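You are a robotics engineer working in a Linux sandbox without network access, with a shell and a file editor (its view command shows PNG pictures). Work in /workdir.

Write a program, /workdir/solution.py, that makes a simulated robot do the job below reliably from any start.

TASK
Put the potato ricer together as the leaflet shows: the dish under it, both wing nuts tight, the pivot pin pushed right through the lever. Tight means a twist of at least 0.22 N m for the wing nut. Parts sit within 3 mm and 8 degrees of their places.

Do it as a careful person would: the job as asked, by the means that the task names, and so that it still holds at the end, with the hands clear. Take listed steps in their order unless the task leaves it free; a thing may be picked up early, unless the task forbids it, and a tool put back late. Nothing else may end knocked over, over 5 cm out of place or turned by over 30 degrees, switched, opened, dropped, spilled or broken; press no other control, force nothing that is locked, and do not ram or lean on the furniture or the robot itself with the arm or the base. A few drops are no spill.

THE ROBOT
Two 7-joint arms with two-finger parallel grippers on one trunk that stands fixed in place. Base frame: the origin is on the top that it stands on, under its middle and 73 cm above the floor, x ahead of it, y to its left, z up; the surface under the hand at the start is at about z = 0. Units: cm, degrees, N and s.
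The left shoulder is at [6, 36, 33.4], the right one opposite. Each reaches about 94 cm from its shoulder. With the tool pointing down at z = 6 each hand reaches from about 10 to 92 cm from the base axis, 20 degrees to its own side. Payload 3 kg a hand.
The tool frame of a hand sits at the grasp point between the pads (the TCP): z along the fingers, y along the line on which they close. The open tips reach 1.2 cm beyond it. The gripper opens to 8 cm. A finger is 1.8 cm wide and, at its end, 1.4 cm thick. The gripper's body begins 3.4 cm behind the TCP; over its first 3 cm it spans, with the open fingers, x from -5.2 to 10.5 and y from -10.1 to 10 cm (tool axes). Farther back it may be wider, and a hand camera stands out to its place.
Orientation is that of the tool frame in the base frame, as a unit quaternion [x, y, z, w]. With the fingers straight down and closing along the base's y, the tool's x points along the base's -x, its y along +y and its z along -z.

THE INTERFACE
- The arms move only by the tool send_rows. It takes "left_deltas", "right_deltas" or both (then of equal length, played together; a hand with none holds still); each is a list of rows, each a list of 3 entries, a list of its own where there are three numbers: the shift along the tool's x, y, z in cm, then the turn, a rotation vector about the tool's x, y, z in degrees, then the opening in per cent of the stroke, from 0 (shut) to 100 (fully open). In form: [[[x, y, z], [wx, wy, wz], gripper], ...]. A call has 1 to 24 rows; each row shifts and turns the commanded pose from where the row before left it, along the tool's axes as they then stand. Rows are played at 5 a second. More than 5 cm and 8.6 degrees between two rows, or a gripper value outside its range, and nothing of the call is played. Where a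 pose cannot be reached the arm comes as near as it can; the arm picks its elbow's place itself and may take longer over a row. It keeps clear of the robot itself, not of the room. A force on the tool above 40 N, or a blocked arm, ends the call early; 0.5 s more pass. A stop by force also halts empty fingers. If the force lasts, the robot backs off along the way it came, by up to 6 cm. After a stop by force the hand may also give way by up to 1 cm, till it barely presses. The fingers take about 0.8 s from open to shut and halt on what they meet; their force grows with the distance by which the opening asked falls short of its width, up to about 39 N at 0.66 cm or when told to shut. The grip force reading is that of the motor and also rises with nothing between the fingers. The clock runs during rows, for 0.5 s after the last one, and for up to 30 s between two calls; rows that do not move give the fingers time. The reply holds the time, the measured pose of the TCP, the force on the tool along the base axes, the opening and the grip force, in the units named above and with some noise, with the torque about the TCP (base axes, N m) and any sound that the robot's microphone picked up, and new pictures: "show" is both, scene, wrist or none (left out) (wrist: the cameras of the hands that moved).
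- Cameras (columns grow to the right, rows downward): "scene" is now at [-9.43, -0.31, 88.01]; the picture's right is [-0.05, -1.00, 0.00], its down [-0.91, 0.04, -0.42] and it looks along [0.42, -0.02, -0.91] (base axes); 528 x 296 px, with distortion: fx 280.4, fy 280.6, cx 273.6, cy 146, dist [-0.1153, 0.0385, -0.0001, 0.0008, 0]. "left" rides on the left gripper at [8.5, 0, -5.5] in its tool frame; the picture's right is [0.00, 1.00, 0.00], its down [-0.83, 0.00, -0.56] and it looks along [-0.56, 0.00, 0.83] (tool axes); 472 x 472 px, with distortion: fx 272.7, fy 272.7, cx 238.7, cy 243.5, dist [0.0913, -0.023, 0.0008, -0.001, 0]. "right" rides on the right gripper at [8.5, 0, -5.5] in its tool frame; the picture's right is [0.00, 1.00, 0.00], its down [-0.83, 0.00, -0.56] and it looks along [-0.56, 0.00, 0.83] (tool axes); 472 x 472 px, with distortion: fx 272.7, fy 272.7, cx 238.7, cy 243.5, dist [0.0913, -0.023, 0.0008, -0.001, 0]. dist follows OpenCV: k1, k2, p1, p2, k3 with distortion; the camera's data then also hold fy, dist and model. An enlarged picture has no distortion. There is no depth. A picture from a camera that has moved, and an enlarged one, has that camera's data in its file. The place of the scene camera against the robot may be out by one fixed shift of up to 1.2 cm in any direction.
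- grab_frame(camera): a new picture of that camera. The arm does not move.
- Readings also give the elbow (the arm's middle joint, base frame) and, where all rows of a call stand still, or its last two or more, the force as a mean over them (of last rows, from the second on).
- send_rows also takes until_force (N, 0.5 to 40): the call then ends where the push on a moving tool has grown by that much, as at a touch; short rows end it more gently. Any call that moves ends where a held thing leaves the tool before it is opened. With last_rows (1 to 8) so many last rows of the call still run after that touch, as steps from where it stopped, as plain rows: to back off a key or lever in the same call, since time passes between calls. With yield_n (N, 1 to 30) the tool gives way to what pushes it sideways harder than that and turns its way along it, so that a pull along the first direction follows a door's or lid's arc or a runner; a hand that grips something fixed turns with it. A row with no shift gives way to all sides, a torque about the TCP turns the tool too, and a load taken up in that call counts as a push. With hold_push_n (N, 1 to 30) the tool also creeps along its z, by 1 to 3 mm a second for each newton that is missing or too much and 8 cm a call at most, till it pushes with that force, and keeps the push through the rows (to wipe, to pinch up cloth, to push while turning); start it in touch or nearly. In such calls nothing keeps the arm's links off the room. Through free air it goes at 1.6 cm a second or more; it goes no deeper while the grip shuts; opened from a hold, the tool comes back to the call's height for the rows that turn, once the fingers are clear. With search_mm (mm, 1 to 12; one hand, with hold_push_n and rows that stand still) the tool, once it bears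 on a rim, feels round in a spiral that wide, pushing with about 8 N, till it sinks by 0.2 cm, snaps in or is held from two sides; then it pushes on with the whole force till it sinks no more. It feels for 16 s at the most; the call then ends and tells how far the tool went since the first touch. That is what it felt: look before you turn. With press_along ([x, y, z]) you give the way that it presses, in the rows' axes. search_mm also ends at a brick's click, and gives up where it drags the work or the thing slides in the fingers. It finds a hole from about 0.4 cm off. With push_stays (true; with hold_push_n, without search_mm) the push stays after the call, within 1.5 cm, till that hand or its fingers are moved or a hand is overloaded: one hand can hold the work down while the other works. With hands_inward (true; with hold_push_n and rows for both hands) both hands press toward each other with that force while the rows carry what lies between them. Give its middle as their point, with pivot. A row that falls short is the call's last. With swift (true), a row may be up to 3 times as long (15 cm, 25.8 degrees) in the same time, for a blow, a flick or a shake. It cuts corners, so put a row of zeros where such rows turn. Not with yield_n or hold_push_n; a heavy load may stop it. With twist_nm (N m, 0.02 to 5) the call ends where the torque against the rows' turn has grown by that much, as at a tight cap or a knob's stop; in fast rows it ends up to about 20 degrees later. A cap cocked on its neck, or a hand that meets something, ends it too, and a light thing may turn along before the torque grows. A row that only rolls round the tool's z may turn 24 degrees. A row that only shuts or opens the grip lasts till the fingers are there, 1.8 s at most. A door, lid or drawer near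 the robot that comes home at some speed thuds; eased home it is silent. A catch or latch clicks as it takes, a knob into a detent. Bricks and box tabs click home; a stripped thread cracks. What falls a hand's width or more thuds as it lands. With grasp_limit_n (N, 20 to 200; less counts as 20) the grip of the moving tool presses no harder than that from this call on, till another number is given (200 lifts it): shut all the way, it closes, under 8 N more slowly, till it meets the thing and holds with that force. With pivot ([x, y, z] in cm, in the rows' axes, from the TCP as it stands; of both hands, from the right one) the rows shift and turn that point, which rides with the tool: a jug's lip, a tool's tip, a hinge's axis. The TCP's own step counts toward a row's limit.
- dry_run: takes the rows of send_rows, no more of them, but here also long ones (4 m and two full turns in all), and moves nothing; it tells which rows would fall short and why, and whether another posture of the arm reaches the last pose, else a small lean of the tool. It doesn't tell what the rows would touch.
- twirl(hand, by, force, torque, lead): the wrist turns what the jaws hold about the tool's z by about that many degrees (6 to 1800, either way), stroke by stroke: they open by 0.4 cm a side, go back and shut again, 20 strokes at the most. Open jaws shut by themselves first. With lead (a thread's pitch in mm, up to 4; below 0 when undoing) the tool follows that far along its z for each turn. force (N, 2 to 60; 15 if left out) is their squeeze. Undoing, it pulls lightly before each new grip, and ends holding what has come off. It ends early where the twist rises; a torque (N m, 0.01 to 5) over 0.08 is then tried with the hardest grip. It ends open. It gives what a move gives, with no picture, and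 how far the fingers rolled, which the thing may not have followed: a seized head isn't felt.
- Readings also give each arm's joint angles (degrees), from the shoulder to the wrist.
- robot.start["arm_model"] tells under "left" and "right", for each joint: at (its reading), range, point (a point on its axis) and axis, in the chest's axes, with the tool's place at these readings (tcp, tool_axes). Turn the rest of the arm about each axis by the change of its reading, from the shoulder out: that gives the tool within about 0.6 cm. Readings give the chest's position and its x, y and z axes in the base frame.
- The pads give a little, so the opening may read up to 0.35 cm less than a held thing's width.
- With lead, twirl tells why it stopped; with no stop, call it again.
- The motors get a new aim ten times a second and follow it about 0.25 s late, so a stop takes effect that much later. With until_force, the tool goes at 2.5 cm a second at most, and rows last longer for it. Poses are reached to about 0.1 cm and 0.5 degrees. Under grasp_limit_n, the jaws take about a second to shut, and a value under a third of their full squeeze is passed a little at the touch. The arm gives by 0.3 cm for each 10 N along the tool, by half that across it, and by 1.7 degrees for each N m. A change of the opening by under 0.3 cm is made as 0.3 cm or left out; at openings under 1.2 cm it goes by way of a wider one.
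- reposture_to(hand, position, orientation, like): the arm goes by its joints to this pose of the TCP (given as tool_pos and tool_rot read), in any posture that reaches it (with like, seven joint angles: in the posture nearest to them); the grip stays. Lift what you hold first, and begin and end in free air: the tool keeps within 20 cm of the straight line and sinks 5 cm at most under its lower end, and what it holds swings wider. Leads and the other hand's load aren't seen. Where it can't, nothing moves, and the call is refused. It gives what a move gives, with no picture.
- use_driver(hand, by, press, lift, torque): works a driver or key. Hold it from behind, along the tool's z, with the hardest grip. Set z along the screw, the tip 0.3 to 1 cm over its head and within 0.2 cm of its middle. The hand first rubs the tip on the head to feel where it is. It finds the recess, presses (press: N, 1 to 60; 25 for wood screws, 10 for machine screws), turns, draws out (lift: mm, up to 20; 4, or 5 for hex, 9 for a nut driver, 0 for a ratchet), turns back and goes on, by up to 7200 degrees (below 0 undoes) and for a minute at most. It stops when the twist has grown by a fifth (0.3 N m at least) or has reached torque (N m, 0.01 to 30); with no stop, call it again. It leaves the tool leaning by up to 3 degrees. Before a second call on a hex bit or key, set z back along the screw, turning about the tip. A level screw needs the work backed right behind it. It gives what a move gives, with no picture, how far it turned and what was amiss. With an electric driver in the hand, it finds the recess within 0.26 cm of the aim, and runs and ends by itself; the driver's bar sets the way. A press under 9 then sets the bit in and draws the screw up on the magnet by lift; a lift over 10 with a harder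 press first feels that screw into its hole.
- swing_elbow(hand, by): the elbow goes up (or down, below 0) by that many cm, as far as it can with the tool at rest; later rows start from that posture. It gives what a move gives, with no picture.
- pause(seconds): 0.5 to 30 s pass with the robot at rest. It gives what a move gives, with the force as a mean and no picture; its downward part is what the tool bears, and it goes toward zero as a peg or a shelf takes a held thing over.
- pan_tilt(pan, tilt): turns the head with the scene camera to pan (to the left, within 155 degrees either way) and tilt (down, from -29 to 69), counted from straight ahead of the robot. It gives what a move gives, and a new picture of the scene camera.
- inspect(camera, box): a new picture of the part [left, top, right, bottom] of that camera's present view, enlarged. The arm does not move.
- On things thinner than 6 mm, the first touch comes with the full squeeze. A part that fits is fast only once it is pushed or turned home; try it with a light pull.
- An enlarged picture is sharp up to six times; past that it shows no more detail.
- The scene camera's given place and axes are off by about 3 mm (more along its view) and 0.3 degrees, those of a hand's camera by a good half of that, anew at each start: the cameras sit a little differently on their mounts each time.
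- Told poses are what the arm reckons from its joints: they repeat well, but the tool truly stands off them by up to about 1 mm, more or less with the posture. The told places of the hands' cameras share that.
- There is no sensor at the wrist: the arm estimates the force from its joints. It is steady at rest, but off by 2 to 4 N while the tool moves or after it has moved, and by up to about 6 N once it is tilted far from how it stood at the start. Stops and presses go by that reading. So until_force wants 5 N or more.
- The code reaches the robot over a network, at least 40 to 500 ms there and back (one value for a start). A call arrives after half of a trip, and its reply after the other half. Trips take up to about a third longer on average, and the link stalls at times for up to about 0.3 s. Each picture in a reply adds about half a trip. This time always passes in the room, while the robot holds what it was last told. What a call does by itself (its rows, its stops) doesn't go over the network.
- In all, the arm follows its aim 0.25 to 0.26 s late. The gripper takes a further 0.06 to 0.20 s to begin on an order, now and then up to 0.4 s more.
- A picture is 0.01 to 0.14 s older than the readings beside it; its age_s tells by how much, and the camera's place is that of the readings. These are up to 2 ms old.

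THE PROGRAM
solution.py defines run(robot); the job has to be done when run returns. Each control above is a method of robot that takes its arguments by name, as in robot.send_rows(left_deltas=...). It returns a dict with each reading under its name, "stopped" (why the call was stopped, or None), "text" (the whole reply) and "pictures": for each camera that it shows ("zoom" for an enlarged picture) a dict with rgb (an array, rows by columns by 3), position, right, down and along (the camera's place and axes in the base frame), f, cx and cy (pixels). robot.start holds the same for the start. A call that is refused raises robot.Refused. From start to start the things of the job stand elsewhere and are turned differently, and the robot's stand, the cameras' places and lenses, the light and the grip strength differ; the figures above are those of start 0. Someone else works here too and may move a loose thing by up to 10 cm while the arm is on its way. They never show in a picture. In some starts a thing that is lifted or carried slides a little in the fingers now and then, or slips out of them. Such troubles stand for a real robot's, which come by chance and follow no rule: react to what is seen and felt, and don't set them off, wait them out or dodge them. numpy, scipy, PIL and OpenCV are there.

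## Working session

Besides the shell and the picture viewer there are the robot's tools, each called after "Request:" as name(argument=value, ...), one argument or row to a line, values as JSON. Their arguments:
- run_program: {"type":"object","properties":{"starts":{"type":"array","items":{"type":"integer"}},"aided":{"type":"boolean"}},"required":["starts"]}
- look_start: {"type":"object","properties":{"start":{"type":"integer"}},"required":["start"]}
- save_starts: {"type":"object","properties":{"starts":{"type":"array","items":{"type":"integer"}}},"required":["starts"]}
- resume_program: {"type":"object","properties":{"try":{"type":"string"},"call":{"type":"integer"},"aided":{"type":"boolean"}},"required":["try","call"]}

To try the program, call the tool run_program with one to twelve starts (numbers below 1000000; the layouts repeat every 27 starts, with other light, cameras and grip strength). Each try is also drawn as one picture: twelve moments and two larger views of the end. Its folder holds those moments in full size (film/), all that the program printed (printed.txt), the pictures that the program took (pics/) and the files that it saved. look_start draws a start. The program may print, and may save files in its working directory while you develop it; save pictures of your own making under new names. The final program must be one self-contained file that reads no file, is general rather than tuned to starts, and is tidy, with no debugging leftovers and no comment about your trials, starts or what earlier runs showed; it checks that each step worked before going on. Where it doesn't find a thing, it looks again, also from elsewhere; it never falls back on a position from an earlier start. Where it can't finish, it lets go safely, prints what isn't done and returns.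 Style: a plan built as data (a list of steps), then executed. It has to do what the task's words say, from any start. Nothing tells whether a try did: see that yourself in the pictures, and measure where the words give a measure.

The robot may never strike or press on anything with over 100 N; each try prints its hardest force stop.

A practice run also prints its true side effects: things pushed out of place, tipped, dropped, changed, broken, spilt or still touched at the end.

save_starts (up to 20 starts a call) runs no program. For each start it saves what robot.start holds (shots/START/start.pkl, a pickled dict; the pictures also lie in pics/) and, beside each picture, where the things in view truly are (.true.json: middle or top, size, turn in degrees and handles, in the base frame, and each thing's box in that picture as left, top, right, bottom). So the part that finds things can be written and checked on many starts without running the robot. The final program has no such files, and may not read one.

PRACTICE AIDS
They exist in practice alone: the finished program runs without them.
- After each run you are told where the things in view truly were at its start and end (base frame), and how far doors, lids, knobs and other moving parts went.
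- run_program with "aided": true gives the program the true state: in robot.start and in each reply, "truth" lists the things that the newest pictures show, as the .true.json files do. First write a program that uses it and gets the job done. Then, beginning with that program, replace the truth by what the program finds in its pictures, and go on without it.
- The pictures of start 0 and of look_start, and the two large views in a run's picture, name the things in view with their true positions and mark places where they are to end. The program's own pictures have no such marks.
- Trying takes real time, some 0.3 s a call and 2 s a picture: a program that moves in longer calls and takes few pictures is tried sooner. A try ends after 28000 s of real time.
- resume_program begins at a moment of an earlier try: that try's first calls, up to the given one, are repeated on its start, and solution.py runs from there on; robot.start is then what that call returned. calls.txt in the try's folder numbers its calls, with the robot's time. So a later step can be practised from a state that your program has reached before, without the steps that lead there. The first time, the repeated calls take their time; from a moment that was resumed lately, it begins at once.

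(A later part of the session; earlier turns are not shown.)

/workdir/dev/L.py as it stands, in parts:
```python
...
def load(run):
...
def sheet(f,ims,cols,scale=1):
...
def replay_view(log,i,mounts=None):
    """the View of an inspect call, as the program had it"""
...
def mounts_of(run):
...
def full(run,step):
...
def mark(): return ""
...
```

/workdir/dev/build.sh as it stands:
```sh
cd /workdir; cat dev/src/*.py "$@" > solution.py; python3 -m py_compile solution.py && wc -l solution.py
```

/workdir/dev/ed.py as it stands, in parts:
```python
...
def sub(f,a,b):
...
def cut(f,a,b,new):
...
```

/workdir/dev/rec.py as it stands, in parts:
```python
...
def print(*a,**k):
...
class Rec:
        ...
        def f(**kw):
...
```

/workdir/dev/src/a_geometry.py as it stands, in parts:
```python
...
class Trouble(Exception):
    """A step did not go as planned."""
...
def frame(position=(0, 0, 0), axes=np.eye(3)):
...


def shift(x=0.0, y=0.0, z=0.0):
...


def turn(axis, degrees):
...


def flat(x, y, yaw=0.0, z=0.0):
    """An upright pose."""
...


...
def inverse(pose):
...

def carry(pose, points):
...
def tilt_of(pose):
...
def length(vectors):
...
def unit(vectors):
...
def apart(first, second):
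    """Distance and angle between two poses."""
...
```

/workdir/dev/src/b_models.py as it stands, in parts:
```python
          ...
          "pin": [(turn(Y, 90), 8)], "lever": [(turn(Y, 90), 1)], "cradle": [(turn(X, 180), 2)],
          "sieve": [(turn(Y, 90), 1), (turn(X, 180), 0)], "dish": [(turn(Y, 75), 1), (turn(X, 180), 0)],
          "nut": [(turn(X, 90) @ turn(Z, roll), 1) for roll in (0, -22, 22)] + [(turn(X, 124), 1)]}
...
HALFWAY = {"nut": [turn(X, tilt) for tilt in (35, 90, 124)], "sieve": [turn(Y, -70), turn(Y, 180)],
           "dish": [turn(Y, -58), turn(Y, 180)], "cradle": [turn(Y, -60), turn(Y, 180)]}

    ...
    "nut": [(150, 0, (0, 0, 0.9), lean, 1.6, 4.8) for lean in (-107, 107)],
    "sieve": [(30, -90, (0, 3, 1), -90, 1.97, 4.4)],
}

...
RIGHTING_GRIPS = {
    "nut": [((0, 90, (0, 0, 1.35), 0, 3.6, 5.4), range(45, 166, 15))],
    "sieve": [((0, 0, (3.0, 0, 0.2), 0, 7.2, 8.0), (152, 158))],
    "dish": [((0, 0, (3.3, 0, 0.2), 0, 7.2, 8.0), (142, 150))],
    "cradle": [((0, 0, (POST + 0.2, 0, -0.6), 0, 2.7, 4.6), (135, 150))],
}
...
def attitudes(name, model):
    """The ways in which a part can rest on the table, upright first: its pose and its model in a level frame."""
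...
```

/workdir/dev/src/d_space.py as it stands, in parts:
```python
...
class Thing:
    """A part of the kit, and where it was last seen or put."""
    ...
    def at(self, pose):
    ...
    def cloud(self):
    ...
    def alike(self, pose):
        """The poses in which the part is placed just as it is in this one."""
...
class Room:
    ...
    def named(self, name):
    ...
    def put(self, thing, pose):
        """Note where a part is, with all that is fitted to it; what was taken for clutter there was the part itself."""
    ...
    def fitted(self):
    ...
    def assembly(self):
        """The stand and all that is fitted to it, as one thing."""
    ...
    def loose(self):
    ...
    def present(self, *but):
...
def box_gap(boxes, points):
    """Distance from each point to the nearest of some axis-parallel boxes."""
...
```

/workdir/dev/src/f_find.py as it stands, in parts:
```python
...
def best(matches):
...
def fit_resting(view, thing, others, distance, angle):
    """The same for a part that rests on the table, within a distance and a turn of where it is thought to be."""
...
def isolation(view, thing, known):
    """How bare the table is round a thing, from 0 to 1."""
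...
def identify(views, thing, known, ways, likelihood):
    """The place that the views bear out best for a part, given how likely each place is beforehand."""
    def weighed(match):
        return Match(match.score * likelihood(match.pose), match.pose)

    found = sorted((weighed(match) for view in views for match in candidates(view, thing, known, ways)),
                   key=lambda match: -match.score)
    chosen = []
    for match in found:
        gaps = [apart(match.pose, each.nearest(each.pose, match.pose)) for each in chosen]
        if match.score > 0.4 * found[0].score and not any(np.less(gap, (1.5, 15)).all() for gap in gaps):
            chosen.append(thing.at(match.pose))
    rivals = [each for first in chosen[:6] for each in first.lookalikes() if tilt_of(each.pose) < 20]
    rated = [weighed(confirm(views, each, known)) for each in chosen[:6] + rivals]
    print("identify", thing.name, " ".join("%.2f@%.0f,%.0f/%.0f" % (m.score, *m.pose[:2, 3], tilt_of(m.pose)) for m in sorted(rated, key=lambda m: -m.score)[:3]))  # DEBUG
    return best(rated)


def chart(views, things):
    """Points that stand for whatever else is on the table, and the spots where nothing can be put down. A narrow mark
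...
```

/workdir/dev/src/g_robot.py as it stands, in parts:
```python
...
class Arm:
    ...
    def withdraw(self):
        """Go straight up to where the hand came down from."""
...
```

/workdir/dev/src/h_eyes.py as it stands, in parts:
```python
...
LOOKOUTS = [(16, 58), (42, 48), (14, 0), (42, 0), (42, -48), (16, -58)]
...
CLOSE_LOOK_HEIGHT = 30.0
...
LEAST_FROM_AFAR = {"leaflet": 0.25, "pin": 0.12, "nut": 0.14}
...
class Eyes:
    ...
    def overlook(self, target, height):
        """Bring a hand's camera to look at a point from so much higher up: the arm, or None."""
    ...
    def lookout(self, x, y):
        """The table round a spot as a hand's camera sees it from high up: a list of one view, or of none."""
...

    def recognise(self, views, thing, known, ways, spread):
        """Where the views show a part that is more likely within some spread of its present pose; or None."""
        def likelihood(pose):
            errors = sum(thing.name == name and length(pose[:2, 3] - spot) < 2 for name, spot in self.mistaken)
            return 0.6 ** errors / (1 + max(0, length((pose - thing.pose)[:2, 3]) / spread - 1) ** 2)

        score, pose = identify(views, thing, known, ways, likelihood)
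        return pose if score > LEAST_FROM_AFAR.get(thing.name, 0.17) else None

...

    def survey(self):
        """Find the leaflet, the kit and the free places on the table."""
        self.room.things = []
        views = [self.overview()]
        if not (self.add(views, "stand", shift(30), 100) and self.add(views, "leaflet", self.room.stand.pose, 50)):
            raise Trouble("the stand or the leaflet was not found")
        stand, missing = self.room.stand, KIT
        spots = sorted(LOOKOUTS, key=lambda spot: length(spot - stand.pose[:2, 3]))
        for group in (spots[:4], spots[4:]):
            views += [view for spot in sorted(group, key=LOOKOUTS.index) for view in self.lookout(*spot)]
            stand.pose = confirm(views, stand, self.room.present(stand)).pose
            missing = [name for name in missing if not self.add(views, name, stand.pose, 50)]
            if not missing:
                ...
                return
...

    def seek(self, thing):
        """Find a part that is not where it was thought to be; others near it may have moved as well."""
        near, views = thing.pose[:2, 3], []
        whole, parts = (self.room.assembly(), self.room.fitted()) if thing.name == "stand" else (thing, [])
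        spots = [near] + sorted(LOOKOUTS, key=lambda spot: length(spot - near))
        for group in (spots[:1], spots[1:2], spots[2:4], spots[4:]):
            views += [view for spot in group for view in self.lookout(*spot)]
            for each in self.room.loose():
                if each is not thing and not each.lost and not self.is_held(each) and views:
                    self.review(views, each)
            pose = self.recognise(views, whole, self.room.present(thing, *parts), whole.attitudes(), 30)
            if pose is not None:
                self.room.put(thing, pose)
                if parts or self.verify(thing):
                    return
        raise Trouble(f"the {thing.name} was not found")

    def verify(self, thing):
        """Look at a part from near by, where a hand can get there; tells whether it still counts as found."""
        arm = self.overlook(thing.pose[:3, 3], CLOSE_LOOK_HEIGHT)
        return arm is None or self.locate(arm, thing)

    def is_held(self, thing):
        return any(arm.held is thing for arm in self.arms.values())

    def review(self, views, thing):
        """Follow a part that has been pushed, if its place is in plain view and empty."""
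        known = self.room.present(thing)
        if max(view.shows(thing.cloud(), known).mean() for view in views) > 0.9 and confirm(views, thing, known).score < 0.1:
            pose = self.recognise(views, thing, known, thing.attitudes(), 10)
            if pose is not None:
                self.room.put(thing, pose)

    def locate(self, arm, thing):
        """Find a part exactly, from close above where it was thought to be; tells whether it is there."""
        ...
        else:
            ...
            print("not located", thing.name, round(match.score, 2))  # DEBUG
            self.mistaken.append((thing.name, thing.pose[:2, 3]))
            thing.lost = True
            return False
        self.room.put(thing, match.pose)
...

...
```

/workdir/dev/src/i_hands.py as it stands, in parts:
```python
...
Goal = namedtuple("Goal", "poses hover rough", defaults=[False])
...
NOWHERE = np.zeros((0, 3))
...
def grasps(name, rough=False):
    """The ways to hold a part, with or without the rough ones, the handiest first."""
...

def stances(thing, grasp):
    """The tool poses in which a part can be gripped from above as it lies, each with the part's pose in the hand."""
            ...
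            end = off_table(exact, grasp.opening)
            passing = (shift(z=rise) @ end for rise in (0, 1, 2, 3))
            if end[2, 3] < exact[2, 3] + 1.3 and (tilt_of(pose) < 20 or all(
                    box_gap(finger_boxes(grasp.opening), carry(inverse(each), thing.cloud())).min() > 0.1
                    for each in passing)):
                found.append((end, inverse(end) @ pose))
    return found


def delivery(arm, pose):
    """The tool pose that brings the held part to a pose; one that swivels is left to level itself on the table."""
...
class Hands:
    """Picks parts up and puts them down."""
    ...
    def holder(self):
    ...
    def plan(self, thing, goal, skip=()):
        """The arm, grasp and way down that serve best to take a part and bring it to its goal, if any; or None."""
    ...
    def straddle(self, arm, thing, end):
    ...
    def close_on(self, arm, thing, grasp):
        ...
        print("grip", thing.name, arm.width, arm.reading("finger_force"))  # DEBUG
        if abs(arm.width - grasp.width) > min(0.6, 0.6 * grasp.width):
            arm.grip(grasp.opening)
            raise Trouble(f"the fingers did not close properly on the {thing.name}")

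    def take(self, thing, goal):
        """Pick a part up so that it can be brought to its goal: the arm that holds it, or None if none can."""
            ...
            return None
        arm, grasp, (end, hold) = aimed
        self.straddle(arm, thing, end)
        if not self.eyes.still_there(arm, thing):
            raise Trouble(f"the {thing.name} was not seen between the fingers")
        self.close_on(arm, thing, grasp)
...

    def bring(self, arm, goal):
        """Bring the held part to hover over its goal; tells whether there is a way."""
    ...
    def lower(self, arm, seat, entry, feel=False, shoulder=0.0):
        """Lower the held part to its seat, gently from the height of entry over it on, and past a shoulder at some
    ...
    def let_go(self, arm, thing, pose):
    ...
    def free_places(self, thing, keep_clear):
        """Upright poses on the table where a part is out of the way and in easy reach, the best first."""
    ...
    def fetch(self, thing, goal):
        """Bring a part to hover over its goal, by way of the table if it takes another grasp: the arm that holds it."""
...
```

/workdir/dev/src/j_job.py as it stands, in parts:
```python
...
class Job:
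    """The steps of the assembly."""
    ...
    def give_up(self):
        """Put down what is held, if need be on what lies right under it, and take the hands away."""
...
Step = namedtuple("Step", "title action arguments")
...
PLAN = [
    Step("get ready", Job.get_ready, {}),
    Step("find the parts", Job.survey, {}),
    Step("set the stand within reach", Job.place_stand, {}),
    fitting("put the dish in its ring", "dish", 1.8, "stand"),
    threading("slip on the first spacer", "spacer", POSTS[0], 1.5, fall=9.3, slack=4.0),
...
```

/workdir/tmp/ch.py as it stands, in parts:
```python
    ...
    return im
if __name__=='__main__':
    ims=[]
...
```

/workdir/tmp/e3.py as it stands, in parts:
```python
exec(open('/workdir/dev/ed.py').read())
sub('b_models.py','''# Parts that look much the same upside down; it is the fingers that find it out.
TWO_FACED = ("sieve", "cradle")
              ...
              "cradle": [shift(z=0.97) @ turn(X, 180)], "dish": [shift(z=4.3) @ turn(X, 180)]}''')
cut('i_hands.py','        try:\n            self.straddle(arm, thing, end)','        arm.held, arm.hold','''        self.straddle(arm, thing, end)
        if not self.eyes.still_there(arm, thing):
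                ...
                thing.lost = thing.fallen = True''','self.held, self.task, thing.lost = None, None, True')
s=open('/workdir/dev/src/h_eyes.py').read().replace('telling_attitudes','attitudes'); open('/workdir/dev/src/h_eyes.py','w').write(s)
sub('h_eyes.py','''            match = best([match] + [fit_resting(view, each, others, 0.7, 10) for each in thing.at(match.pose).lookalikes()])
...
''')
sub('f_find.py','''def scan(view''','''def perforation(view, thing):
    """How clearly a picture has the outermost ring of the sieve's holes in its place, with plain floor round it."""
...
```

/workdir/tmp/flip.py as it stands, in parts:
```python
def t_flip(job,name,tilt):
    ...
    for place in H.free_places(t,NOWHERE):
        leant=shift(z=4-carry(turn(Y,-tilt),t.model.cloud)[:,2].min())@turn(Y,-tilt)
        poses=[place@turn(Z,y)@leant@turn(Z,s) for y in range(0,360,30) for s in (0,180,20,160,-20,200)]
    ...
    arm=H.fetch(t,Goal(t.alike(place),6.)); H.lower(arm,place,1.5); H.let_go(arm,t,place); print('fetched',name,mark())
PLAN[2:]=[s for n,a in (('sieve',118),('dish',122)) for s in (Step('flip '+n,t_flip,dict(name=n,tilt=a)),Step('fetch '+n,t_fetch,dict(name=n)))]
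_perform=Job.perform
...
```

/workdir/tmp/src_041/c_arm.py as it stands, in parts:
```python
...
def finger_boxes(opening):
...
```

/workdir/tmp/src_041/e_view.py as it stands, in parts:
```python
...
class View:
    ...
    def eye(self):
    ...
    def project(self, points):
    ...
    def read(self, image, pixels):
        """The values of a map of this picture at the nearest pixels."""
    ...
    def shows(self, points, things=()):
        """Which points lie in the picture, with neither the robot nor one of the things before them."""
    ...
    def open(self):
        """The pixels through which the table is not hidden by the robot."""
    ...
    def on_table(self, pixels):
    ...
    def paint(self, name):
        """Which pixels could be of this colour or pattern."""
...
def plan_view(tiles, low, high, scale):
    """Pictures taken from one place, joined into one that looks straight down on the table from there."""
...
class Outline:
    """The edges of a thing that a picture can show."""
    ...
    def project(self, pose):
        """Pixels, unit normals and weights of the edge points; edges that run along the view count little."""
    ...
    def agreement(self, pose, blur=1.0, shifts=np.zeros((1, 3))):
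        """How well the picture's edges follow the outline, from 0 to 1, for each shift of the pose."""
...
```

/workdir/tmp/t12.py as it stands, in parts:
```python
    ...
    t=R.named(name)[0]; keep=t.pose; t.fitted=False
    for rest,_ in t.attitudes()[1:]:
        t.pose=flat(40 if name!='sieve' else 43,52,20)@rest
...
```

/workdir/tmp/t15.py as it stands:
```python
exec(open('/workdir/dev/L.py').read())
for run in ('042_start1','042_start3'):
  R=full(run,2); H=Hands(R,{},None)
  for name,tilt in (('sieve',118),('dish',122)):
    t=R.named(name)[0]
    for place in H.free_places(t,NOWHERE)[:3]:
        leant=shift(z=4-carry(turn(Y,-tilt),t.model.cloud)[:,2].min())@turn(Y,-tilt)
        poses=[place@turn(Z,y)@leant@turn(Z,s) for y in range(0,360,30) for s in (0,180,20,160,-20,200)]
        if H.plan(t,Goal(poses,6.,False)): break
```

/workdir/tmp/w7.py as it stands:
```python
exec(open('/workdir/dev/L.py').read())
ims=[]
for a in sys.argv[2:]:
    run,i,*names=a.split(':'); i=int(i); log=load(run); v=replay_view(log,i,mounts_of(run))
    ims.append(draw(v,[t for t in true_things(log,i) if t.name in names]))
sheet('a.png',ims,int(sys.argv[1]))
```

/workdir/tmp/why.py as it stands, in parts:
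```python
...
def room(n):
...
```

```bash
cd /workdir; sed -n '/== 2/,$p' runs/043_start1/dbg.txt | grep -v "^plan .* None" | cut -c1-170; echo ------; sed -n '/== 2/,$p' runs/043_start3/dbg.txt | grep -v "^plan .* None"| cut -c1-170
```

```text
== 2 flip sieve 44.6 #60 cpu 38
plan sieve left 33.1 8.0
   located sieve 0.75 err [ 0.09 -0.01  0.  ]  tilt 0.0/0 #65 cpu 44
there sieve [-0.07 -0.03  0.11 -0.21  0.35 -0.  ] 0.84 #68 cpu 44
grip sieve 0.36 19.9
hold sieve [-0.06 -0.06 -0.05  1.31 -0.55  2.32] 0.85
   held sieve 0.85 err [0.05 0.01 0.1 ]  tilt 0.5/0 #71 cpu 45
hold sieve [-0.   -0.    0.    0.65  0.68  0.44] 0.9
   held sieve 0.90 err [0.43 0.73 5.97]  tilt 118.7/118 #75 cpu 46
lower sieve -0.24 [ 0.05  0.06 -0.24] [-0.6, 0.0, 0.5] #77 cpu 46
flipped sieve [46. 14.] #80 cpu 46
== 3 fetch sieve 115.3 #80 cpu 46
   #81 reposture_to  heard: thud
identify sieve 0.20@45,-8/90 0.08@38,-5/180 0.02@39,-4/0
not located sieve 0.17
identify sieve 0.18@51,1/90 0.17@44,-1/90 0.12@39,-5/180
not located sieve 0.27
identify sieve 0.17@44,-1/90 0.12@19,40/180 0.11@51,1/90
not located sieve 0.22
identify sieve 0.18@19,40/180 0.17@19,40/0 0.17@19,40/0
   located sieve 0.78 err [ 0.05 -0.03  0.  ]  tilt 0.0/0 #159 cpu 206
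plan sieve left 56.5 18.0
   located sieve 0.67 err [-0.01 -0.04  0.  ]  tilt 0.0/0 #162 cpu 208
there sieve [ 0.05  0.02  0.04 -0.49  0.44  0.01] 0.77 #165 cpu 208
grip sieve 0.44 20.3
hold sieve [ 0.12  0.08  0.15  0.67 -0.08  1.14] 0.79
   held sieve 0.79 err [ 0.01 -0.11  0.12]  tilt 1.7/1 #168 cpu 209
hold sieve [-0.    0.01 -0.02  0.21  0.18  0.41] 0.77
   held sieve 0.77 err [-0.   -0.    0.11]  tilt 0.6/1 #171 cpu 210
   #173 send_rows stopped in row 9 (left hand): the force on the tool changed by as much as was asked; the c 
lower sieve -0.02 [ 0.07  0.04 -0.02] [2.9, -2.2, 0.2] #173 cpu 210
fetched sieve #175 cpu 210
== 4 flip dish 296.8 #175 cpu 210
plan dish left 22.0 8.0
   located dish 0.68 err [0.   0.03 0.  ]  tilt 0.0/0 #179 cpu 216
there dish [ 0.02 -0.01  0.12 -0.15  0.09  0.  ] 0.82 #182 cpu 216
grip dish 0.55 20.1
hold dish [ 0.    0.05  0.01 -1.46 -1.15 -0.72] 0.87
   held dish 0.87 err [-0.13 -0.01  0.21]  tilt 1.4/2 #185 cpu 218
hold dish [-0.11  0.1  -0.11  0.44  1.15  1.2 ] 0.9
   held dish 0.90 err [-1.38 -0.9   8.29]  tilt 122.8/123 #189 cpu 220
lower dish -0.24 [-0.03  0.01 -0.24] [3.0, -2.6, -0.4] #191 cpu 220
flipped dish [26. 18.] #194 cpu 220
== 5 fetch dish 338.8 #194 cpu 220
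identify dish 0.39@22,25/0 0.39@22,25/0 0.22@21,24/180
   located dish 0.75 err [0.14 0.04 0.  ]  tilt 0.0/0 #207 cpu 223
plan dish right 10.5 0.0
   located dish 0.66 err [-0.01 -0.08  0.  ]  tilt 0.0/0 #212 cpu 229
there dish [0.02 0.   0.08 0.58 0.01 0.  ] 0.7 #215 cpu 229
grip dish 0.55 20.3
hold dish [-0.01 -0.13 -0.03  1.06 -1.08 -0.63] 0.7
   held dish 0.70 err [ 0.06 -0.01  0.2 ]  tilt 1.3/2 #218 cpu 231
hold dish [-0.04 -0.02 -0.05  0.21  0.13 -0.77] 0.73
   held dish 0.73 err [ 0.1  -0.03  0.1 ]  tilt 0.2/1 #221 cpu 233
   #223 send_rows stopped in row 9 (right hand): the force on the tool changed by as much as was asked; the  
lower dish 0.03 [-0.03  0.07  0.03] [0.4, -0.2, 2.0] #223 cpu 233
fetched dish #225 cpu 233
The potato ricer is put together.
------
== 2 flip sieve 47.6 #62 cpu 38
plan sieve left 36.1 8.0
   located sieve 0.80 err [-0.19 -0.05  0.  ]  tilt 0.0/0 #67 cpu 42
there sieve [ 0.16  0.01  0.01  0.43  0.14 -0.  ] 0.82 #70 cpu 43
grip sieve 0.35 43.0
hold sieve [ 0.08 -0.13  0.12 -0.94  4.37 -2.13] 0.75
   held sieve 0.75 err [-0.31 -0.12 -0.07]  tilt 4.3/1 #73 cpu 44
hold sieve [-0.02  0.1   0.   -1.48 -0.03 -2.89] 0.85
   held sieve 0.85 err [ 0.12 -1.06  5.49]  tilt 117.9/114 #77 cpu 45
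lower sieve -0.2 [-0.01  0.06 -0.2 ] [1.6, -0.9, -2.6] #79 cpu 45
flipped sieve [46. -2.] #82 cpu 45
== 3 fetch sieve 118.0 #82 cpu 45
   #83 reposture_to  heard: thud
identify sieve 0.08@19,23/180 0.05@71,-8/180 0.01@20,23/0
identify sieve 0.20@19,23/180 0.04@19,22/0
   located sieve 0.78 err [-0.07 -0.07  0.  ]  tilt 0.0/0 #107 cpu 79
plan sieve right 12.6 2.0
   located sieve 0.70 err [-0.06  0.01  0.  ]  tilt 0.0/0 #112 cpu 83
there sieve [-0.01 -0.02  0.04  0.07 -0.36 -0.  ] 0.73 #115 cpu 83
grip sieve 0.32 42.6
hold sieve [-0.06 -0.02 -0.06  0.78 -0.26  1.34] 0.77
   held sieve 0.77 err [-0.14  0.03  0.06]  tilt 0.5/0 #118 cpu 84
hold sieve [-0.01 -0.   -0.01 -0.09 -0.01 -0.16] 0.77
   held sieve 0.77 err [-0.05  0.08  0.1 ]  tilt 0.2/1 #121 cpu 86
   #123 send_rows stopped in row 9 (right hand): the force on the tool changed by as much as was asked; the  
lower sieve 0.09 [0.   0.04 0.09] [1.6, 0.4, 2.9] #123 cpu 86
fetched sieve #125 cpu 86
== 4 flip dish 206.4 #125 cpu 86
plan dish left 27.8 8.0
   located dish 0.68 err [0.09 0.05 0.  ]  tilt 0.0/0 #132 cpu 93
there dish [-0.12 -0.02  0.02  0.21  1.08  0.05] 0.78 #135 cpu 93
grip dish 0.52 43.1
hold dish [-0.03  0.12 -0.02 -1.07 -1.11 -0.99] 0.88
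   held dish 0.88 err [-0.09  0.02  0.18]  tilt 0.8/1 #138 cpu 95
hold dish [ 0.01 -0.    0.01 -0.01 -0.01 -0.29] 0.85
   held dish 0.85 err [1.51 1.01 7.46]  tilt 122.6/123 #143 cpu 97
lower dish -0.26 [ 0.05 -0.05 -0.26] [-0.6, 1.9, -2.8] #145 cpu 97
flipped dish [44.  0.] #148 cpu 97
== 5 fetch dish 255.4 #148 cpu 97
identify dish 0.46@49,-5/0 0.29@51,-7/75 0.22@50,-4/75
   located dish 0.64 err [-0.12  0.06  0.  ]  tilt 0.0/0 #163 cpu 101
plan dish right 6.7 0.0
   located dish 0.62 err [-0.08  0.06  0.  ]  tilt 0.0/0 #166 cpu 104
there dish [-0.05  0.04  0.11  0.06 -0.06  0.01] 0.64 #169 cpu 104
grip dish 0.52 42.7
hold dish [ 0.01  0.13 -0.   -0.94 -0.46  0.45] 0.65
   held dish 0.65 err [-0.06 -0.03  0.33]  tilt 1.3/2 #172 cpu 106
hold dish [-0.02  0.   -0.03 -0.45 -0.05  0.26] 0.62
   held dish 0.62 err [-0.03  0.03  0.21]  tilt 0.4/1 #175 cpu 107
lower dish 0.0 [0.08 0.01 0.  ] [1.9, -1.9, 5.3] #177 cpu 107
fetched dish #179 cpu 107
The potato ricer is put together.
```

```bash
cd /workdir && cat > tmp/t16.py <<'EOF'
exec(open('/workdir/dev/L.py').read())
def lookouts(run,first,last):
    log=load(run); M=mounts_of(run); groups=[]; prev=-9
    for i in range(first,last):
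        if log[i]['name']=='inspect':
            if i!=prev+1: groups.append([])
            groups[-1].append(i); prev=i
    out=[]
    for g in groups:
        if len(g)<3: continue
        tiles=[replay_view(log,i,M) for i in g]
        pts=np.vstack([t.on_table(np.array([[236.,236]])) for t in tiles]); c=pts.mean(0)
        out.append(plan_view(tiles,(c[0]-27,c[1]-32),(c[0]+27,c[1]+32),9))
    return out
if __name__=='__main__' and len(sys.argv)>1:
  ims=[]
  for run,a,b,xy in (('043_start3',83,107,(19,22.6)),('043_start1',81,159,(19,40))):
    R=full(run,3); t=R.named('sieve')[0]; known=R.present(t); V=lookouts(run,a,b)
    for v in V:
        w=v.shows(carry(flat(*xy),t.model.cloud),known).mean()
        if w<.3: continue
        s=[]
        for rest,_ in (t.attitudes()[0],t.attitudes()[2]):
            m=fit_resting(v,t.at(flat(*xy)@rest),known,1.5,0); f=t.at(m.pose); o=Outline(v,f,known)
            pts=f.cloud(); seen=v.shows(pts,known+[f]); cols=[v.read(v.paint(p),v.project(pts[seen&(f.model.paints==p)])).mean() for p in('grey','holes')]
            s.append('score %.2f agree %.2f col %.2f %.2f iso %.2f'%(m.score,o.agreement(m.pose,.8+.03*o.scale)[0],*cols,isolation(v,f,known)))
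        print(run,v.eye.round(),'%.2f'%w,*s,sep=' | ')
        p=v.project(np.array([*xy,1.])).astype(int); im=np.pad(v.rgb,((70,70),(70,70),(0,0)))[p[1]:p[1]+140,p[0]:p[0]+140]; hm=np.pad(v.paint('holes'),70)[p[1]:p[1]+140,p[0]:p[0]+140]
        ims+= [im,im*(.5+.5*hm[...,None])]
  sheet('a.png',ims,4,2)
EOF
python3 tmp/t16.py 1
```

```text
043_start3 | [ 37. -12.  42.] | 0.38 | score 0.08 agree 0.55 col 1.00 0.00 iso 0.82 | score 0.47 agree 0.68 col 1.00 nan iso 0.80
043_start3 | [ 27. -10.  42.] | 0.88 | score 0.13 agree 0.57 col 1.00 0.02 iso 0.90 | score 0.62 agree 0.63 col 1.00 nan iso 0.85
043_start1 | [37. 38. 42.] | 1.00 | score 0.65 agree 0.65 col 1.00 0.82 iso 0.74 | score 0.67 agree 0.61 col 1.00 nan iso 0.73
043_start1 | [37. 48. 42.] | 1.00 | score 0.68 agree 0.69 col 1.00 0.82 iso 0.75 | score 0.67 agree 0.67 col 1.00 nan iso 0.75/workdir/tmp/t16.py:25: RuntimeWarning: Mean of empty slice.
  pts=f.cloud(); seen=v.shows(pts,known+[f]); cols=[v.read(v.paint(p),v.project(pts[seen&(f.model.paints==p)])).mean() for p in('grey','holes')]
numpy/_core/_methods.py:144: RuntimeWarning: invalid value encountered in scalar divide
  ret = ret.dtype.type(ret / rcount)
```

View /workdir/tmp/a.png

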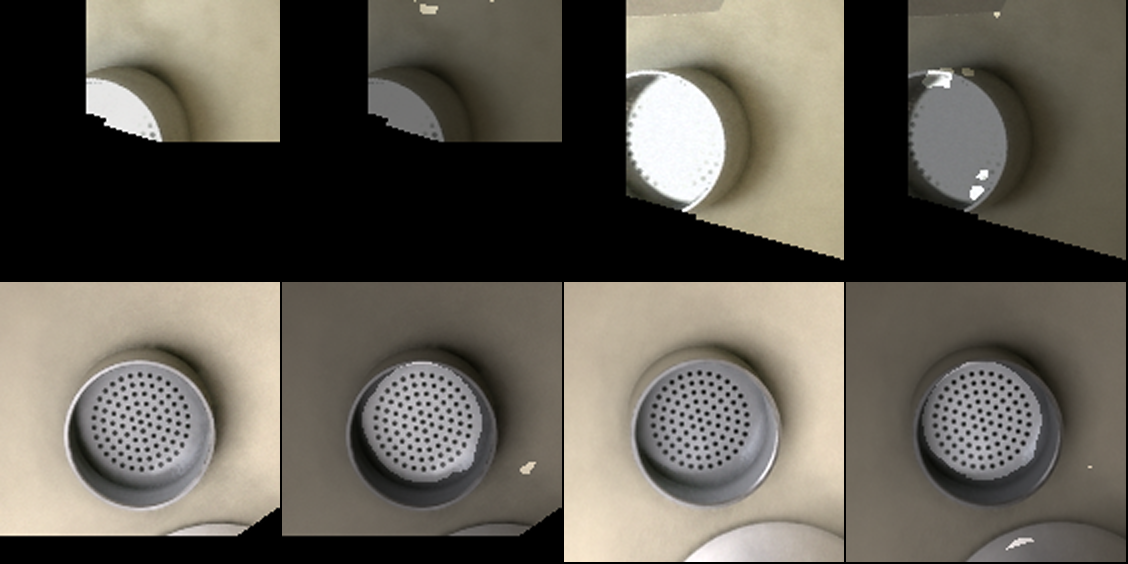

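```bash
cd /workdir && for n in dish spacer cradle sieve barrel plunger bridge nut lever pin stand; do echo -n "$n: "; grep -h "^   located $n" runs/03[5-9]*/dbg.txt runs/04*/dbg.txt | awk '{print $3}' | sort -n | head -9 | tr '\n' ' '; echo -n " | not: "; grep -h "^not located $n" runs/03[5-9]*/dbg.txt runs/04*/dbg.txt | awk '{print $4}' | sort -nr | head -7 | tr '\n' ' '; echo; done; python3 tmp/w7.py 3 $(grep -B0 -A0 -n "" /dev/null) $(python3 - <<'EOF'
exec(open('/workdir/dev/L.py').read())
log=load('043_start1')
print(*['043_start1:%d'%i for i in range(82,160) if log[i]['name']=='inspect' and log[i-1]['name']!='inspect' and log[i+1]['name']!='inspect'])
EOF
)
```

```text
dish: 0.60 0.60 0.61 0.62 0.62 0.63 0.63 0.63 0.64  | not: 0.03 0.02 
spacer: 0.52 0.58 0.79 0.79 0.81 0.81 0.81 0.82 0.82  | not: 0.12 0.07 
cradle: 0.47 0.50 0.52 0.56 0.56 0.63 0.73 0.78 0.79  | not: 0.05 0.02 0.02 
sieve: 0.58 0.63 0.64 0.65 0.67 0.67 0.69 0.70 0.70  | not: 0.27 0.22 0.17 0.04 0.01 
barrel: 0.75 0.79 0.80 0.80 0.80 0.81 0.81 0.81 0.81  | not: 
plunger: 0.76 0.77 0.78 0.78 0.78 0.78 0.79 0.81 0.82  | not: 0.05 
bridge: 0.56 0.67 0.67 0.68 0.69 0.69 0.71 0.73 0.74  | not: 0.07 
nut: 0.30 0.30 0.31 0.35 0.41 0.42 0.46 0.55 0.55  | not: 0.29 0.29 0.28 0.28 0.27 0.24 0.24 
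lever: 0.32 0.63 0.64 0.67 0.68 0.68 0.68 0.69 0.69  | not: 
pin: 0.59 0.63 0.64 0.65 0.65 0.65 0.67 0.67 0.68  | not: 
stand: 0.59 0.63 0.70 0.71 0.73 0.74 0.74 0.74 0.75  | not: 
```

View /workdir/tmp/a.png

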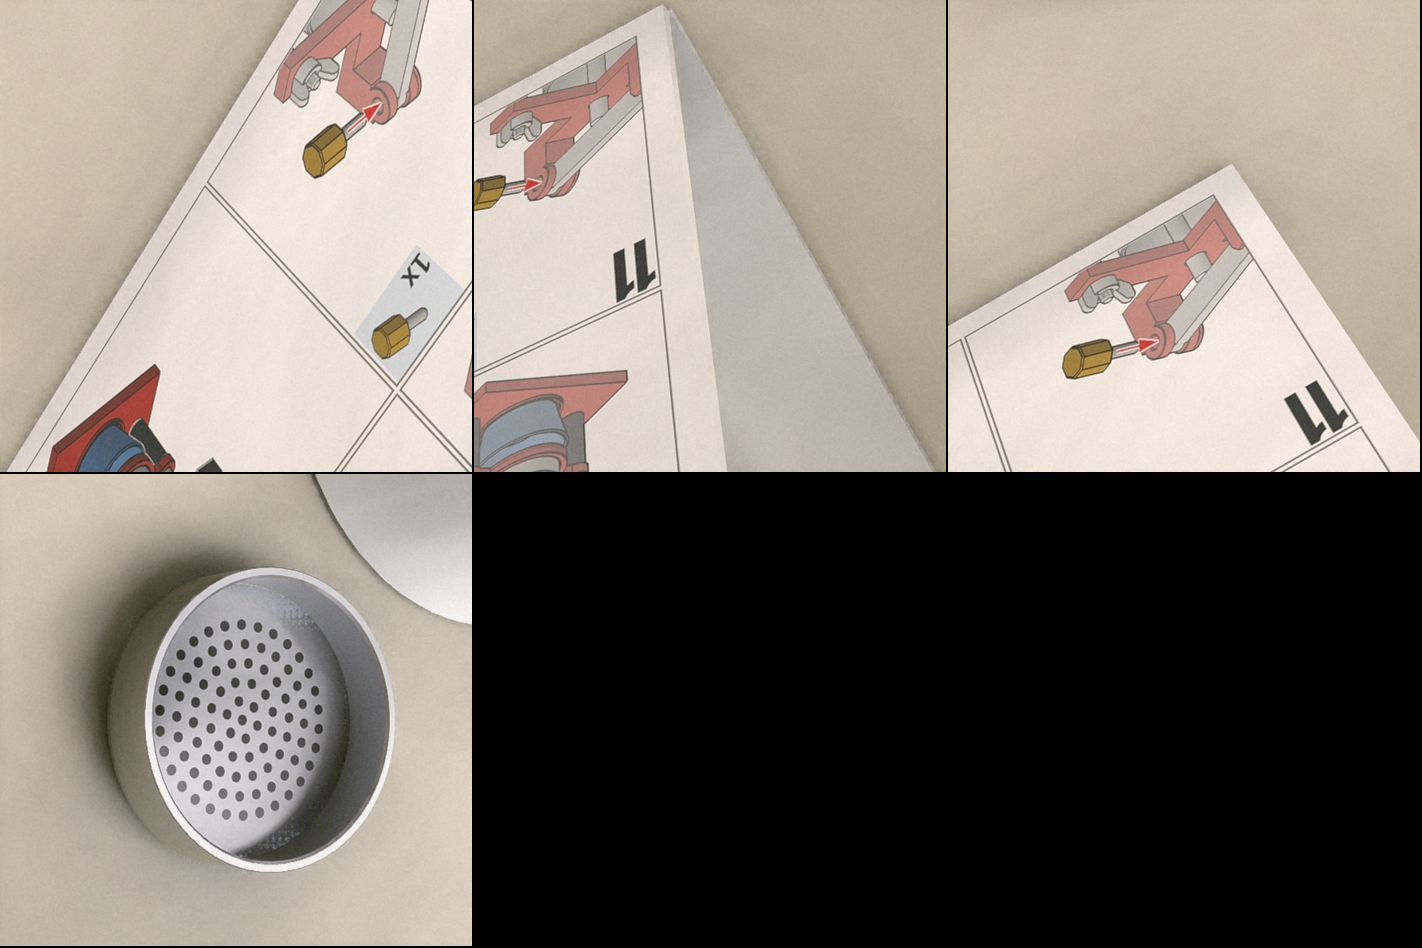

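```bash
cd /workdir && cat > tmp/e4.py <<'EOF'
exec(open('/workdir/dev/ed.py').read())
sub('f_find.py','"""The place that the views bear out best for a part, given how likely each place is beforehand."""',
 '"""The places that the views bear out for a part, the best first, given how likely each is beforehand."""')
sub('f_find.py','    return best(rated)\n\n\ndef chart','    return sorted(rated, key=lambda match: -match.score)\n\n\ndef chart')
cut('h_eyes.py','    def recognise(','    def survey(','''    def recognise(self, views, thing, known, ways, spread, strictness=1.0):
        """The poses in which the views show a part, the best first; it is more likely within some spread of its own."""
        def likelihood(pose):
            errors = sum(thing.name == name and length(pose[:2, 3] - spot) < 2 for name, spot in self.mistaken)
            return 0.6 ** errors / (1 + max(0, length((pose - thing.pose)[:2, 3]) / spread - 1) ** 2)

        least = strictness * LEAST_FROM_AFAR.get(thing.name, 0.17)
        return [pose for score, pose in identify(views, thing, known, ways, likelihood) if score > least]

    def add(self, views, name, near, spread):
        """Note a part that stands upright in the views; tells whether there is one."""
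        thing = Thing(name, near)
        poses = self.recognise(views, thing, self.room.present(), thing.attitudes()[:1], spread)
        self.room.things += [thing.at(pose) for pose in poses[:1]]
        return bool(poses)

''')
cut('h_eyes.py','    def seek(','    def is_held','''    def seek(self, thing):
        """Find a part that is not where it was thought to be; others near it may have moved as well."""
        near, views = thing.pose[:2, 3], []
        whole, parts = (self.room.assembly(), self.room.fitted()) if thing.name == "stand" else (thing, [])
        whole, spots = whole.at(whole.pose), [near] + sorted(LOOKOUTS, key=lambda spot: length(spot - near))
        for group, strictness in ((spots[:1], 1), (spots[1:2], 1), (spots[2:4], 1), (spots[4:], 1 if parts else 0.4)):
            views += [view for spot in group for view in self.lookout(*spot)]
            for each in self.room.loose():
                if each is not thing and not each.lost and not self.is_held(each) and views:
                    self.review(views, each)
            known = self.room.present(thing, *parts)
            for pose in self.recognise(views, whole, known, whole.attitudes(), 30, strictness)[:3]:
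                if parts:
                    self.room.put(thing, pose)
                    return
                thing.pose, thing.lost = pose, False
                if self.verify(thing):
                    return
        thing.pose = whole.pose
        raise Trouble(f"the {thing.name} was not found")

    def verify(self, thing):
        """Look at a part from near by, where a hand can get there; tells whether it still counts as found."""
        arm = self.overlook(thing.pose[:3, 3], CLOSE_LOOK_HEIGHT)
        return arm is None or self.locate(arm, thing)

    def miss(self, thing):
        """Note that a part is not where it seemed to be."""
        self.mistaken.append((thing.name, thing.pose[:2, 3]))
        thing.lost = True

''')
sub('h_eyes.py','''            pose = self.recognise(views, thing, known, thing.attitudes(), 10)
            if pose is not None:
                self.room.put(thing, pose)''','''            for pose in self.recognise(views, thing, known, thing.attitudes(), 10)[:1]:
                self.room.put(thing, pose)''')
sub('h_eyes.py','''            self.mistaken.append((thing.name, thing.pose[:2, 3]))
            thing.lost = True
            return False''','''            self.miss(thing)
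            return False''')
sub('i_hands.py','''        if abs(arm.width - grasp.width) > min(0.6, 0.6 * grasp.width):
            arm.grip''','''        if abs(arm.width - grasp.width) > min(0.6, 0.6 * grasp.width):
            if arm.width < 0.1 and thing in self.room.loose():
                self.eyes.miss(thing)
            arm.grip''')
EOF
python3 tmp/e4.py; grep -n "recognise\|identify(" dev/src/*.py dev/*.py | cut -c1-150; grep -n "bridge.pose\|room.stand.pose = \|stand.pose = " dev/src/*.py | head -5
```

```text
dev/src/f_find.py:180:def identify(views, thing, known, ways, likelihood):
dev/src/h_eyes.py:88:    def recognise(self, views, thing, known, ways, spread, strictness=1.0):
dev/src/h_eyes.py:95:        return [pose for score, pose in identify(views, thing, known, ways, likelihood) if score > least]
dev/src/h_eyes.py:100:        poses = self.recognise(views, thing, self.room.present(), thing.attitudes()[:1], spread)
dev/src/h_eyes.py:132:            for pose in self.recognise(views, whole, known, whole.attitudes(), 30, strictness)[:3]:
dev/src/h_eyes.py:159:            for pose in self.recognise(views, thing, known, thing.attitudes(), 10)[:1]:
dev/src/h_eyes.py:114:            stand.pose = confirm(views, stand, self.room.present(stand)).pose
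dev/src/j_job.py:85:                stand.pose = stand.nearest(stand.pose, self.room.leaflet.pose)
dev/src/j_job.py:106:            stand.pose = level(arm.pose @ inverse(grasp.pose))
dev/src/j_job.py:221:        arm = self.hands.fetch(pin, Goal([bridge.pose @ PIN_SEAT @ shift(3)], HOVER))
dev/src/j_job.py:225:            end, way = bridge.pose @ PIN_SEAT @ inverse(arm.hold), -bridge.pose[:3, 0]
```

```bash
cd /workdir && sed -i "s/('sieve',118),('dish',122)/('sieve',150),('dish',150)/; s/z=4-carry/z=3.5-carry/" tmp/t15.py tmp/flip.py && python3 tmp/t15.py
```

```text
plan sieve None inf None
plan sieve None inf None
plan sieve None inf None
plan dish None inf None
plan dish None inf None
plan dish None inf None
plan sieve None inf None
plan sieve None inf None
plan sieve None inf None
plan dish None inf None
plan dish None inf None
plan dish None inf None
```

```bash
cd /workdir && cat > tmp/flip.py <<'EOF'

def t_poses(name,t,place):
    tilt,up,spins={'sieve':(110,0,(0,)),'dish':(138,3,(0,180,20,160,-20,200))}[name]
    leant=shift(z=up-carry(turn(Y,-tilt),t.model.cloud)[:,2].min())@turn(Y,-tilt)
    return [place@turn(Z,y)@leant@turn(Z,s) for y in range(0,360,30) for s in spins]
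def t_flip(job,name):
    H=job.hands; t=job.room.named(name)[0]; keep=dict(RIGHTING_GRIPS)
    RIGHTING_GRIPS['sieve']=[((0,0,(3.0,0,1.77),0,7.2,8.0),(28,91))]; grasps.cache_clear()
    try:
      for place in H.free_places(t,NOWHERE):
        poses=t_poses(name,t,place)
        goal=Goal(poses,6.,name=='sieve'); arm=H.holder() or H.take(t,goal)
        if arm and H.bring(arm,goal):
            place=min(poses,key=lambda pose: apart(delivery(arm,pose),arm.pose)[1])
            H.lower(arm,place,1.5); arm.grasp=arm.grasp._replace(opening=max(6,arm.grasp.opening)); H.let_go(arm,t,place); arm.withdraw(); t.lost=True; print('flipped',name,place[:2,3],mark()); return
      print('no flip',name)
    finally: RIGHTING_GRIPS.update(keep); grasps.cache_clear()
def t_fetch(job,name):
    H=job.hands; t=job.room.named(name)[0]
    place=H.free_places(t,NOWHERE)[0]
    arm=H.fetch(t,Goal(t.alike(place),6.)); H.lower(arm,place,1.5); H.let_go(arm,t,place); print('fetched',name,mark())
PLAN[2:]=[s for n in ('sieve','dish') for s in (Step('flip '+n,t_flip,dict(name=n)),Step('fetch '+n,t_fetch,dict(name=n)))]
_perform=Job.perform
def _p(self,step):
    try: _perform(self,step)
    except Trouble: self.give_up()
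Job.perform=_p
EOF
cat > tmp/t15.py <<'EOF'
exec(open('/workdir/dev/L.py').read())
exec(open('/workdir/tmp/flip.py').read())
RIGHTING_GRIPS['sieve']=[((0,0,(3.0,0,1.77),0,7.2,8.0),(28,91))]
for run in ('042_start1','042_start3'):
  R=full(run,2); H=Hands(R,{},None)
  for name in ('sieve','dish'):
    t=R.named(name)[0]
    for place in H.free_places(t,NOWHERE)[:4]:
        if H.plan(t,Goal(t_poses(name,t,place),6.,name=='sieve')): break
EOF
python3 tmp/t15.py
```

```text
plan sieve left 29.2 6.968888888888889
plan dish None inf None
plan dish None inf None
plan dish None inf None
plan dish None inf None
plan sieve None inf None
plan sieve None inf None
plan sieve None inf None
plan sieve None inf None
plan dish None inf None
plan dish None inf None
plan dish None inf None
plan dish None inf None
```

```bash
cd /workdir && cat > tmp/res.py <<'EOF'
RESUME=('041_start79',7); STOP_AT=8
_fit=Job.perform
def _p(self,step):
    t=self.room.named('sieve')[0]; t.lost=True; t.pose=flat(33,36)
    for a in self.arms.values(): a.way_out=0
    _fit(self,step)
Job.perform=_p
EOF
bash dev/build.sh dev/rec.py tmp/res.py
```

```text
2392 solution.py
```

Request:
resume_program(
  try="041_start79",
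  call=206,
  aided=true,
)

```text
start 79: the program ran to its end; ended at 618 s after 94 calls; force stops 0; side effects: none; picture: runs/044_start79/film.png
truly, at the start (base frame, cm): ricer stand middle [24.7, 33.2, 9.2], turned -64.0 degrees; spacer tube middle [32.4, 56.1, 2.8], turned -75.0 degrees; ricer cradle middle [41.1, 60.3, 0.5], turned -87.0 degrees; ricing sieve middle [41.6, 39.2, 1.0], turned -82.0 degrees; ricer barrel middle [40.8, 26.7, 3.0], turned -87.0 degrees; ricer plunger middle [36.2, 14.8, 5.5], turned -103.0 degrees; ricer bridge middle [19.2, 10.8, 2.4], turned -84.0 degrees; ricer lever middle [35.2, -6.5, 0.9], turned -88.0 degrees; pivot pin middle [46.1, 16.0, 1.0], turned -72.0 degrees; wing nut middle [32.3, 66.1, 1.0], turned -113.0 degrees; wing nut middle [49.1, 5.6, 1.0], turned -92.0 degrees; ricer leaflet middle [58.5, 42.0, 13.3], turned -88.0 degrees
truly, at the end (base frame, cm): ricer stand middle [36.5, 8.0, 9.2], turned -64.0 degrees; mash dish middle [36.4, 8.0, 3.7], turned -146.0 degrees; spacer tube middle [39.6, 1.7, 4.3], turned 174.0 degrees; spacer tube middle [33.4, 14.3, 4.3], turned -138.0 degrees; ricer cradle middle [36.4, 8.0, 7.5], turned 116.0 degrees; ricing sieve middle [48.0, 49.3, 1.0], turned -8.0 degrees; ricer barrel middle [40.8, 26.7, 3.0], turned -87.0 degrees; ricer plunger middle [58.0, -2.1, 5.5], turned -143.0 degrees; ricer bridge middle [19.2, 10.8, 2.4], turned -84.0 degrees; ricer lever middle [35.2, -6.5, 0.9], turned -88.0 degrees; pivot pin middle [46.1, 16.0, 1.0], turned -72.0 degrees; wing nut middle [32.3, 66.1, 1.0], turned -113.0 degrees
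While trying to put the sieve in the cradle: the fingers did not close properly on the sieve.
While trying to put the sieve in the cradle: the fingers did not close properly on the sieve.
While trying to put the sieve in the cradle: the fingers did not close properly on the sieve.
While trying to put the sieve in the cradle: no hand can get at the sieve.
While trying to put the sieve in the cradle: no hand can get at the sieve.
While trying to put the sieve in the cradle: no hand can get at the sieve.
While trying to put the sieve in the cradle: no hand can get at the sieve.
While trying to put the sieve in the cradle: no hand can get at the sieve.
Not done: put the sieve in the cradle; put the barrel in the sieve; put the plunger in the barrel; put the bridge on the posts; put on the first wing nut; tighten the first wing nut; put on the second wing nut; tighten the second wing nut; lay the lever in the bridge; line up the eye of the lever; put the pivot pin in; press the pivot pin home; take the hands away.
```

```bash
cd /workdir; cat runs/044*/dbg.txt | grep -v "^plan .* None" | cut -c1-170
```

```text
== 7 put the sieve in the cradle 386.5 #0 cpu 1
identify sieve 0.27@43,53/0 0.25@43,53/0 0.24@43,53/180
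   located sieve 0.79 err [-0.04 -0.09  1.97]  tilt 180.0/180 #15 cpu 11
plan sieve left 209.8 205.36888888888888
plan sieve left 222.0 205.36888888888888
   located sieve 0.72 err [-0.06  0.14  1.97]  tilt 180.0/180 #19 cpu 31
there sieve [ 0.01 -0.01 -0.04  0.2  -0.3   0.  ] 0.59 #22 cpu 31
grip sieve 0.0 31.2
While trying to put the sieve in the cradle: the fingers did not close properly on the sieve.
identify sieve 0.33@51,63/90 0.30@44,51/0 0.30@44,51/0
not located sieve 0.22
   located sieve 0.68 err [-0.03  0.02  1.97]  tilt 180.0/180 #40 cpu 42
plan sieve left 212.9 205.36888888888888
plan sieve left 232.4 205.36888888888888
   located sieve 0.74 err [-0.19 -0.08  1.97]  tilt 180.0/180 #44 cpu 60
there sieve [ 0.05 -0.02 -0.07 -0.05 -0.2  -0.01] 0.72 #47 cpu 60
grip sieve 0.0 30.6
While trying to put the sieve in the cradle: the fingers did not close properly on the sieve.
identify sieve 0.27@46,50/0 0.27@46,50/0 0.27@53,64/90
   located sieve 0.77 err [-0.07 -0.11  0.  ]  tilt 0.0/180 #61 cpu 70
plan sieve left 12.2 0.0
   located sieve 0.68 err [-0.15 -0.12  1.97]  tilt 180.0/180 #64 cpu 72
plan sieve left 218.1 205.36888888888888
plan sieve left 227.7 205.36888888888888
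   located sieve 0.80 err [-0.13  0.05  1.97]  tilt 180.0/180 #68 cpu 86
there sieve [-0.03 -0.   -0.02  0.19 -0.19 -0.02] 0.74 #71 cpu 86
grip sieve 0.0 30.0
While trying to put the sieve in the cradle: the fingers did not close properly on the sieve.
identify sieve 0.42@57,65/90
   located sieve 0.50 err [ 8.25 15.65  3.99]  tilt 90.0/180 #87 cpu 97
While trying to put the sieve in the cradle: no hand can get at the sieve.
   located sieve 0.51 err [ 7.42 15.68  3.99]  tilt 90.0/180 #89 cpu 106
While trying to put the sieve in the cradle: no hand can get at the sieve.
   located sieve 0.51 err [ 7.71 15.65  3.99]  tilt 90.0/180 #91 cpu 112
While trying to put the sieve in the cradle: no hand can get at the sieve.
   located sieve 0.52 err [ 7.49 15.67  3.99]  tilt 90.0/180 #92 cpu 118
While trying to put the sieve in the cradle: no hand can get at the sieve.
   located sieve 0.52 err [ 7.64 15.66  3.99]  tilt 90.0/180 #93 cpu 124
While trying to put the sieve in the cradle: no hand can get at the sieve.
Not done: put the sieve in the cradle; put the barrel in the sieve; put the plunger in the barrel; put the bridge on the posts; put on the first wing nut; tighten the fir
```

```bash
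cd /workdir && python3 - <<'EOF'
exec(open('/workdir/dev/ed.py').read())
sub('b_models.py','''    "sieve": [(30, -90, (0, 3, 1), -90, 1.97, 4.4)],
''','')
sub('b_models.py','"sieve": [(turn(Y, 90), 1), (turn(X, 180), 0)]','"sieve": [(turn(X, 180), 0)]')
sub('b_models.py','''    "sieve": [((0, 0, (3.0, 0, 0.2), 0, 7.2, 8.0), (152, 158))],
    "dish": [((0, 0, (3.3, 0, 0.2), 0, 7.2, 8.0), (142, 150))],''','''    "sieve": [((0, 0, (2, 0, 0.2), 0, 7.8, 8.0), (152,))],
    "dish": [((0, 0, (2.2, 0, -0.2), 0, 7.8, 8.0), (140,))],''')
sub('b_models.py','turn(Y, -58)','turn(Y, -64)')
sub('i_hands.py','''            passing = (shift(z=rise) @ end for rise in (0, 1, 2, 3))
            if end[2, 3] < exact[2, 3] + 1.3 and (tilt_of(pose) < 20 or all(
                    box_gap(finger_boxes(grasp.opening), carry(inverse(each), thing.cloud())).min() > 0.1
                    for each in passing)):
''','''            gaps = (box_gap(finger_boxes(grasp.opening), carry(inverse(shift(z=rise) @ end), thing.cloud())).min()
                    for rise in range(4))
            if end[2, 3] < exact[2, 3] + 1.3 and (tilt_of(pose) < 20 or is_tight(grasp) or min(gaps) > 0.1):
''')
sub('i_hands.py','''def stances(''','''def is_tight(grasp):
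    """Whether the jaws hardly open wider than the part, so that they have to slide on to it from its side."""
    return grasp.opening - grasp.width < 0.5


def stances(''')
sub('i_hands.py','''        arm, grasp, (end, hold) = aimed
''','''        arm, grasp, (end, hold) = aimed
        if is_tight(grasp):
            self.straddle(arm, thing, frame(-1.8 * unit(end[:3, 2] * (1, 1, 0))) @ end)
''')
EOF
sed -i 's/for rest,_ in t.attitudes()\[1:\]:/for rest,_ in t.attitudes()[-1:]:/' tmp/t12.py; python3 tmp/t12.py;  bash dev/build.sh dev/rec.py tmp/res.py
```

```text
sieve [43. 52.] 180 -> [22. 70.] 70 left 231 10s
dish [39.46 51.8 ] 180 -> [22. 70.] 64 left 191 18s
cradle [40. 52.] 180 -> [ 50. -16.] 60 left 259 2s
2397 solution.py
```

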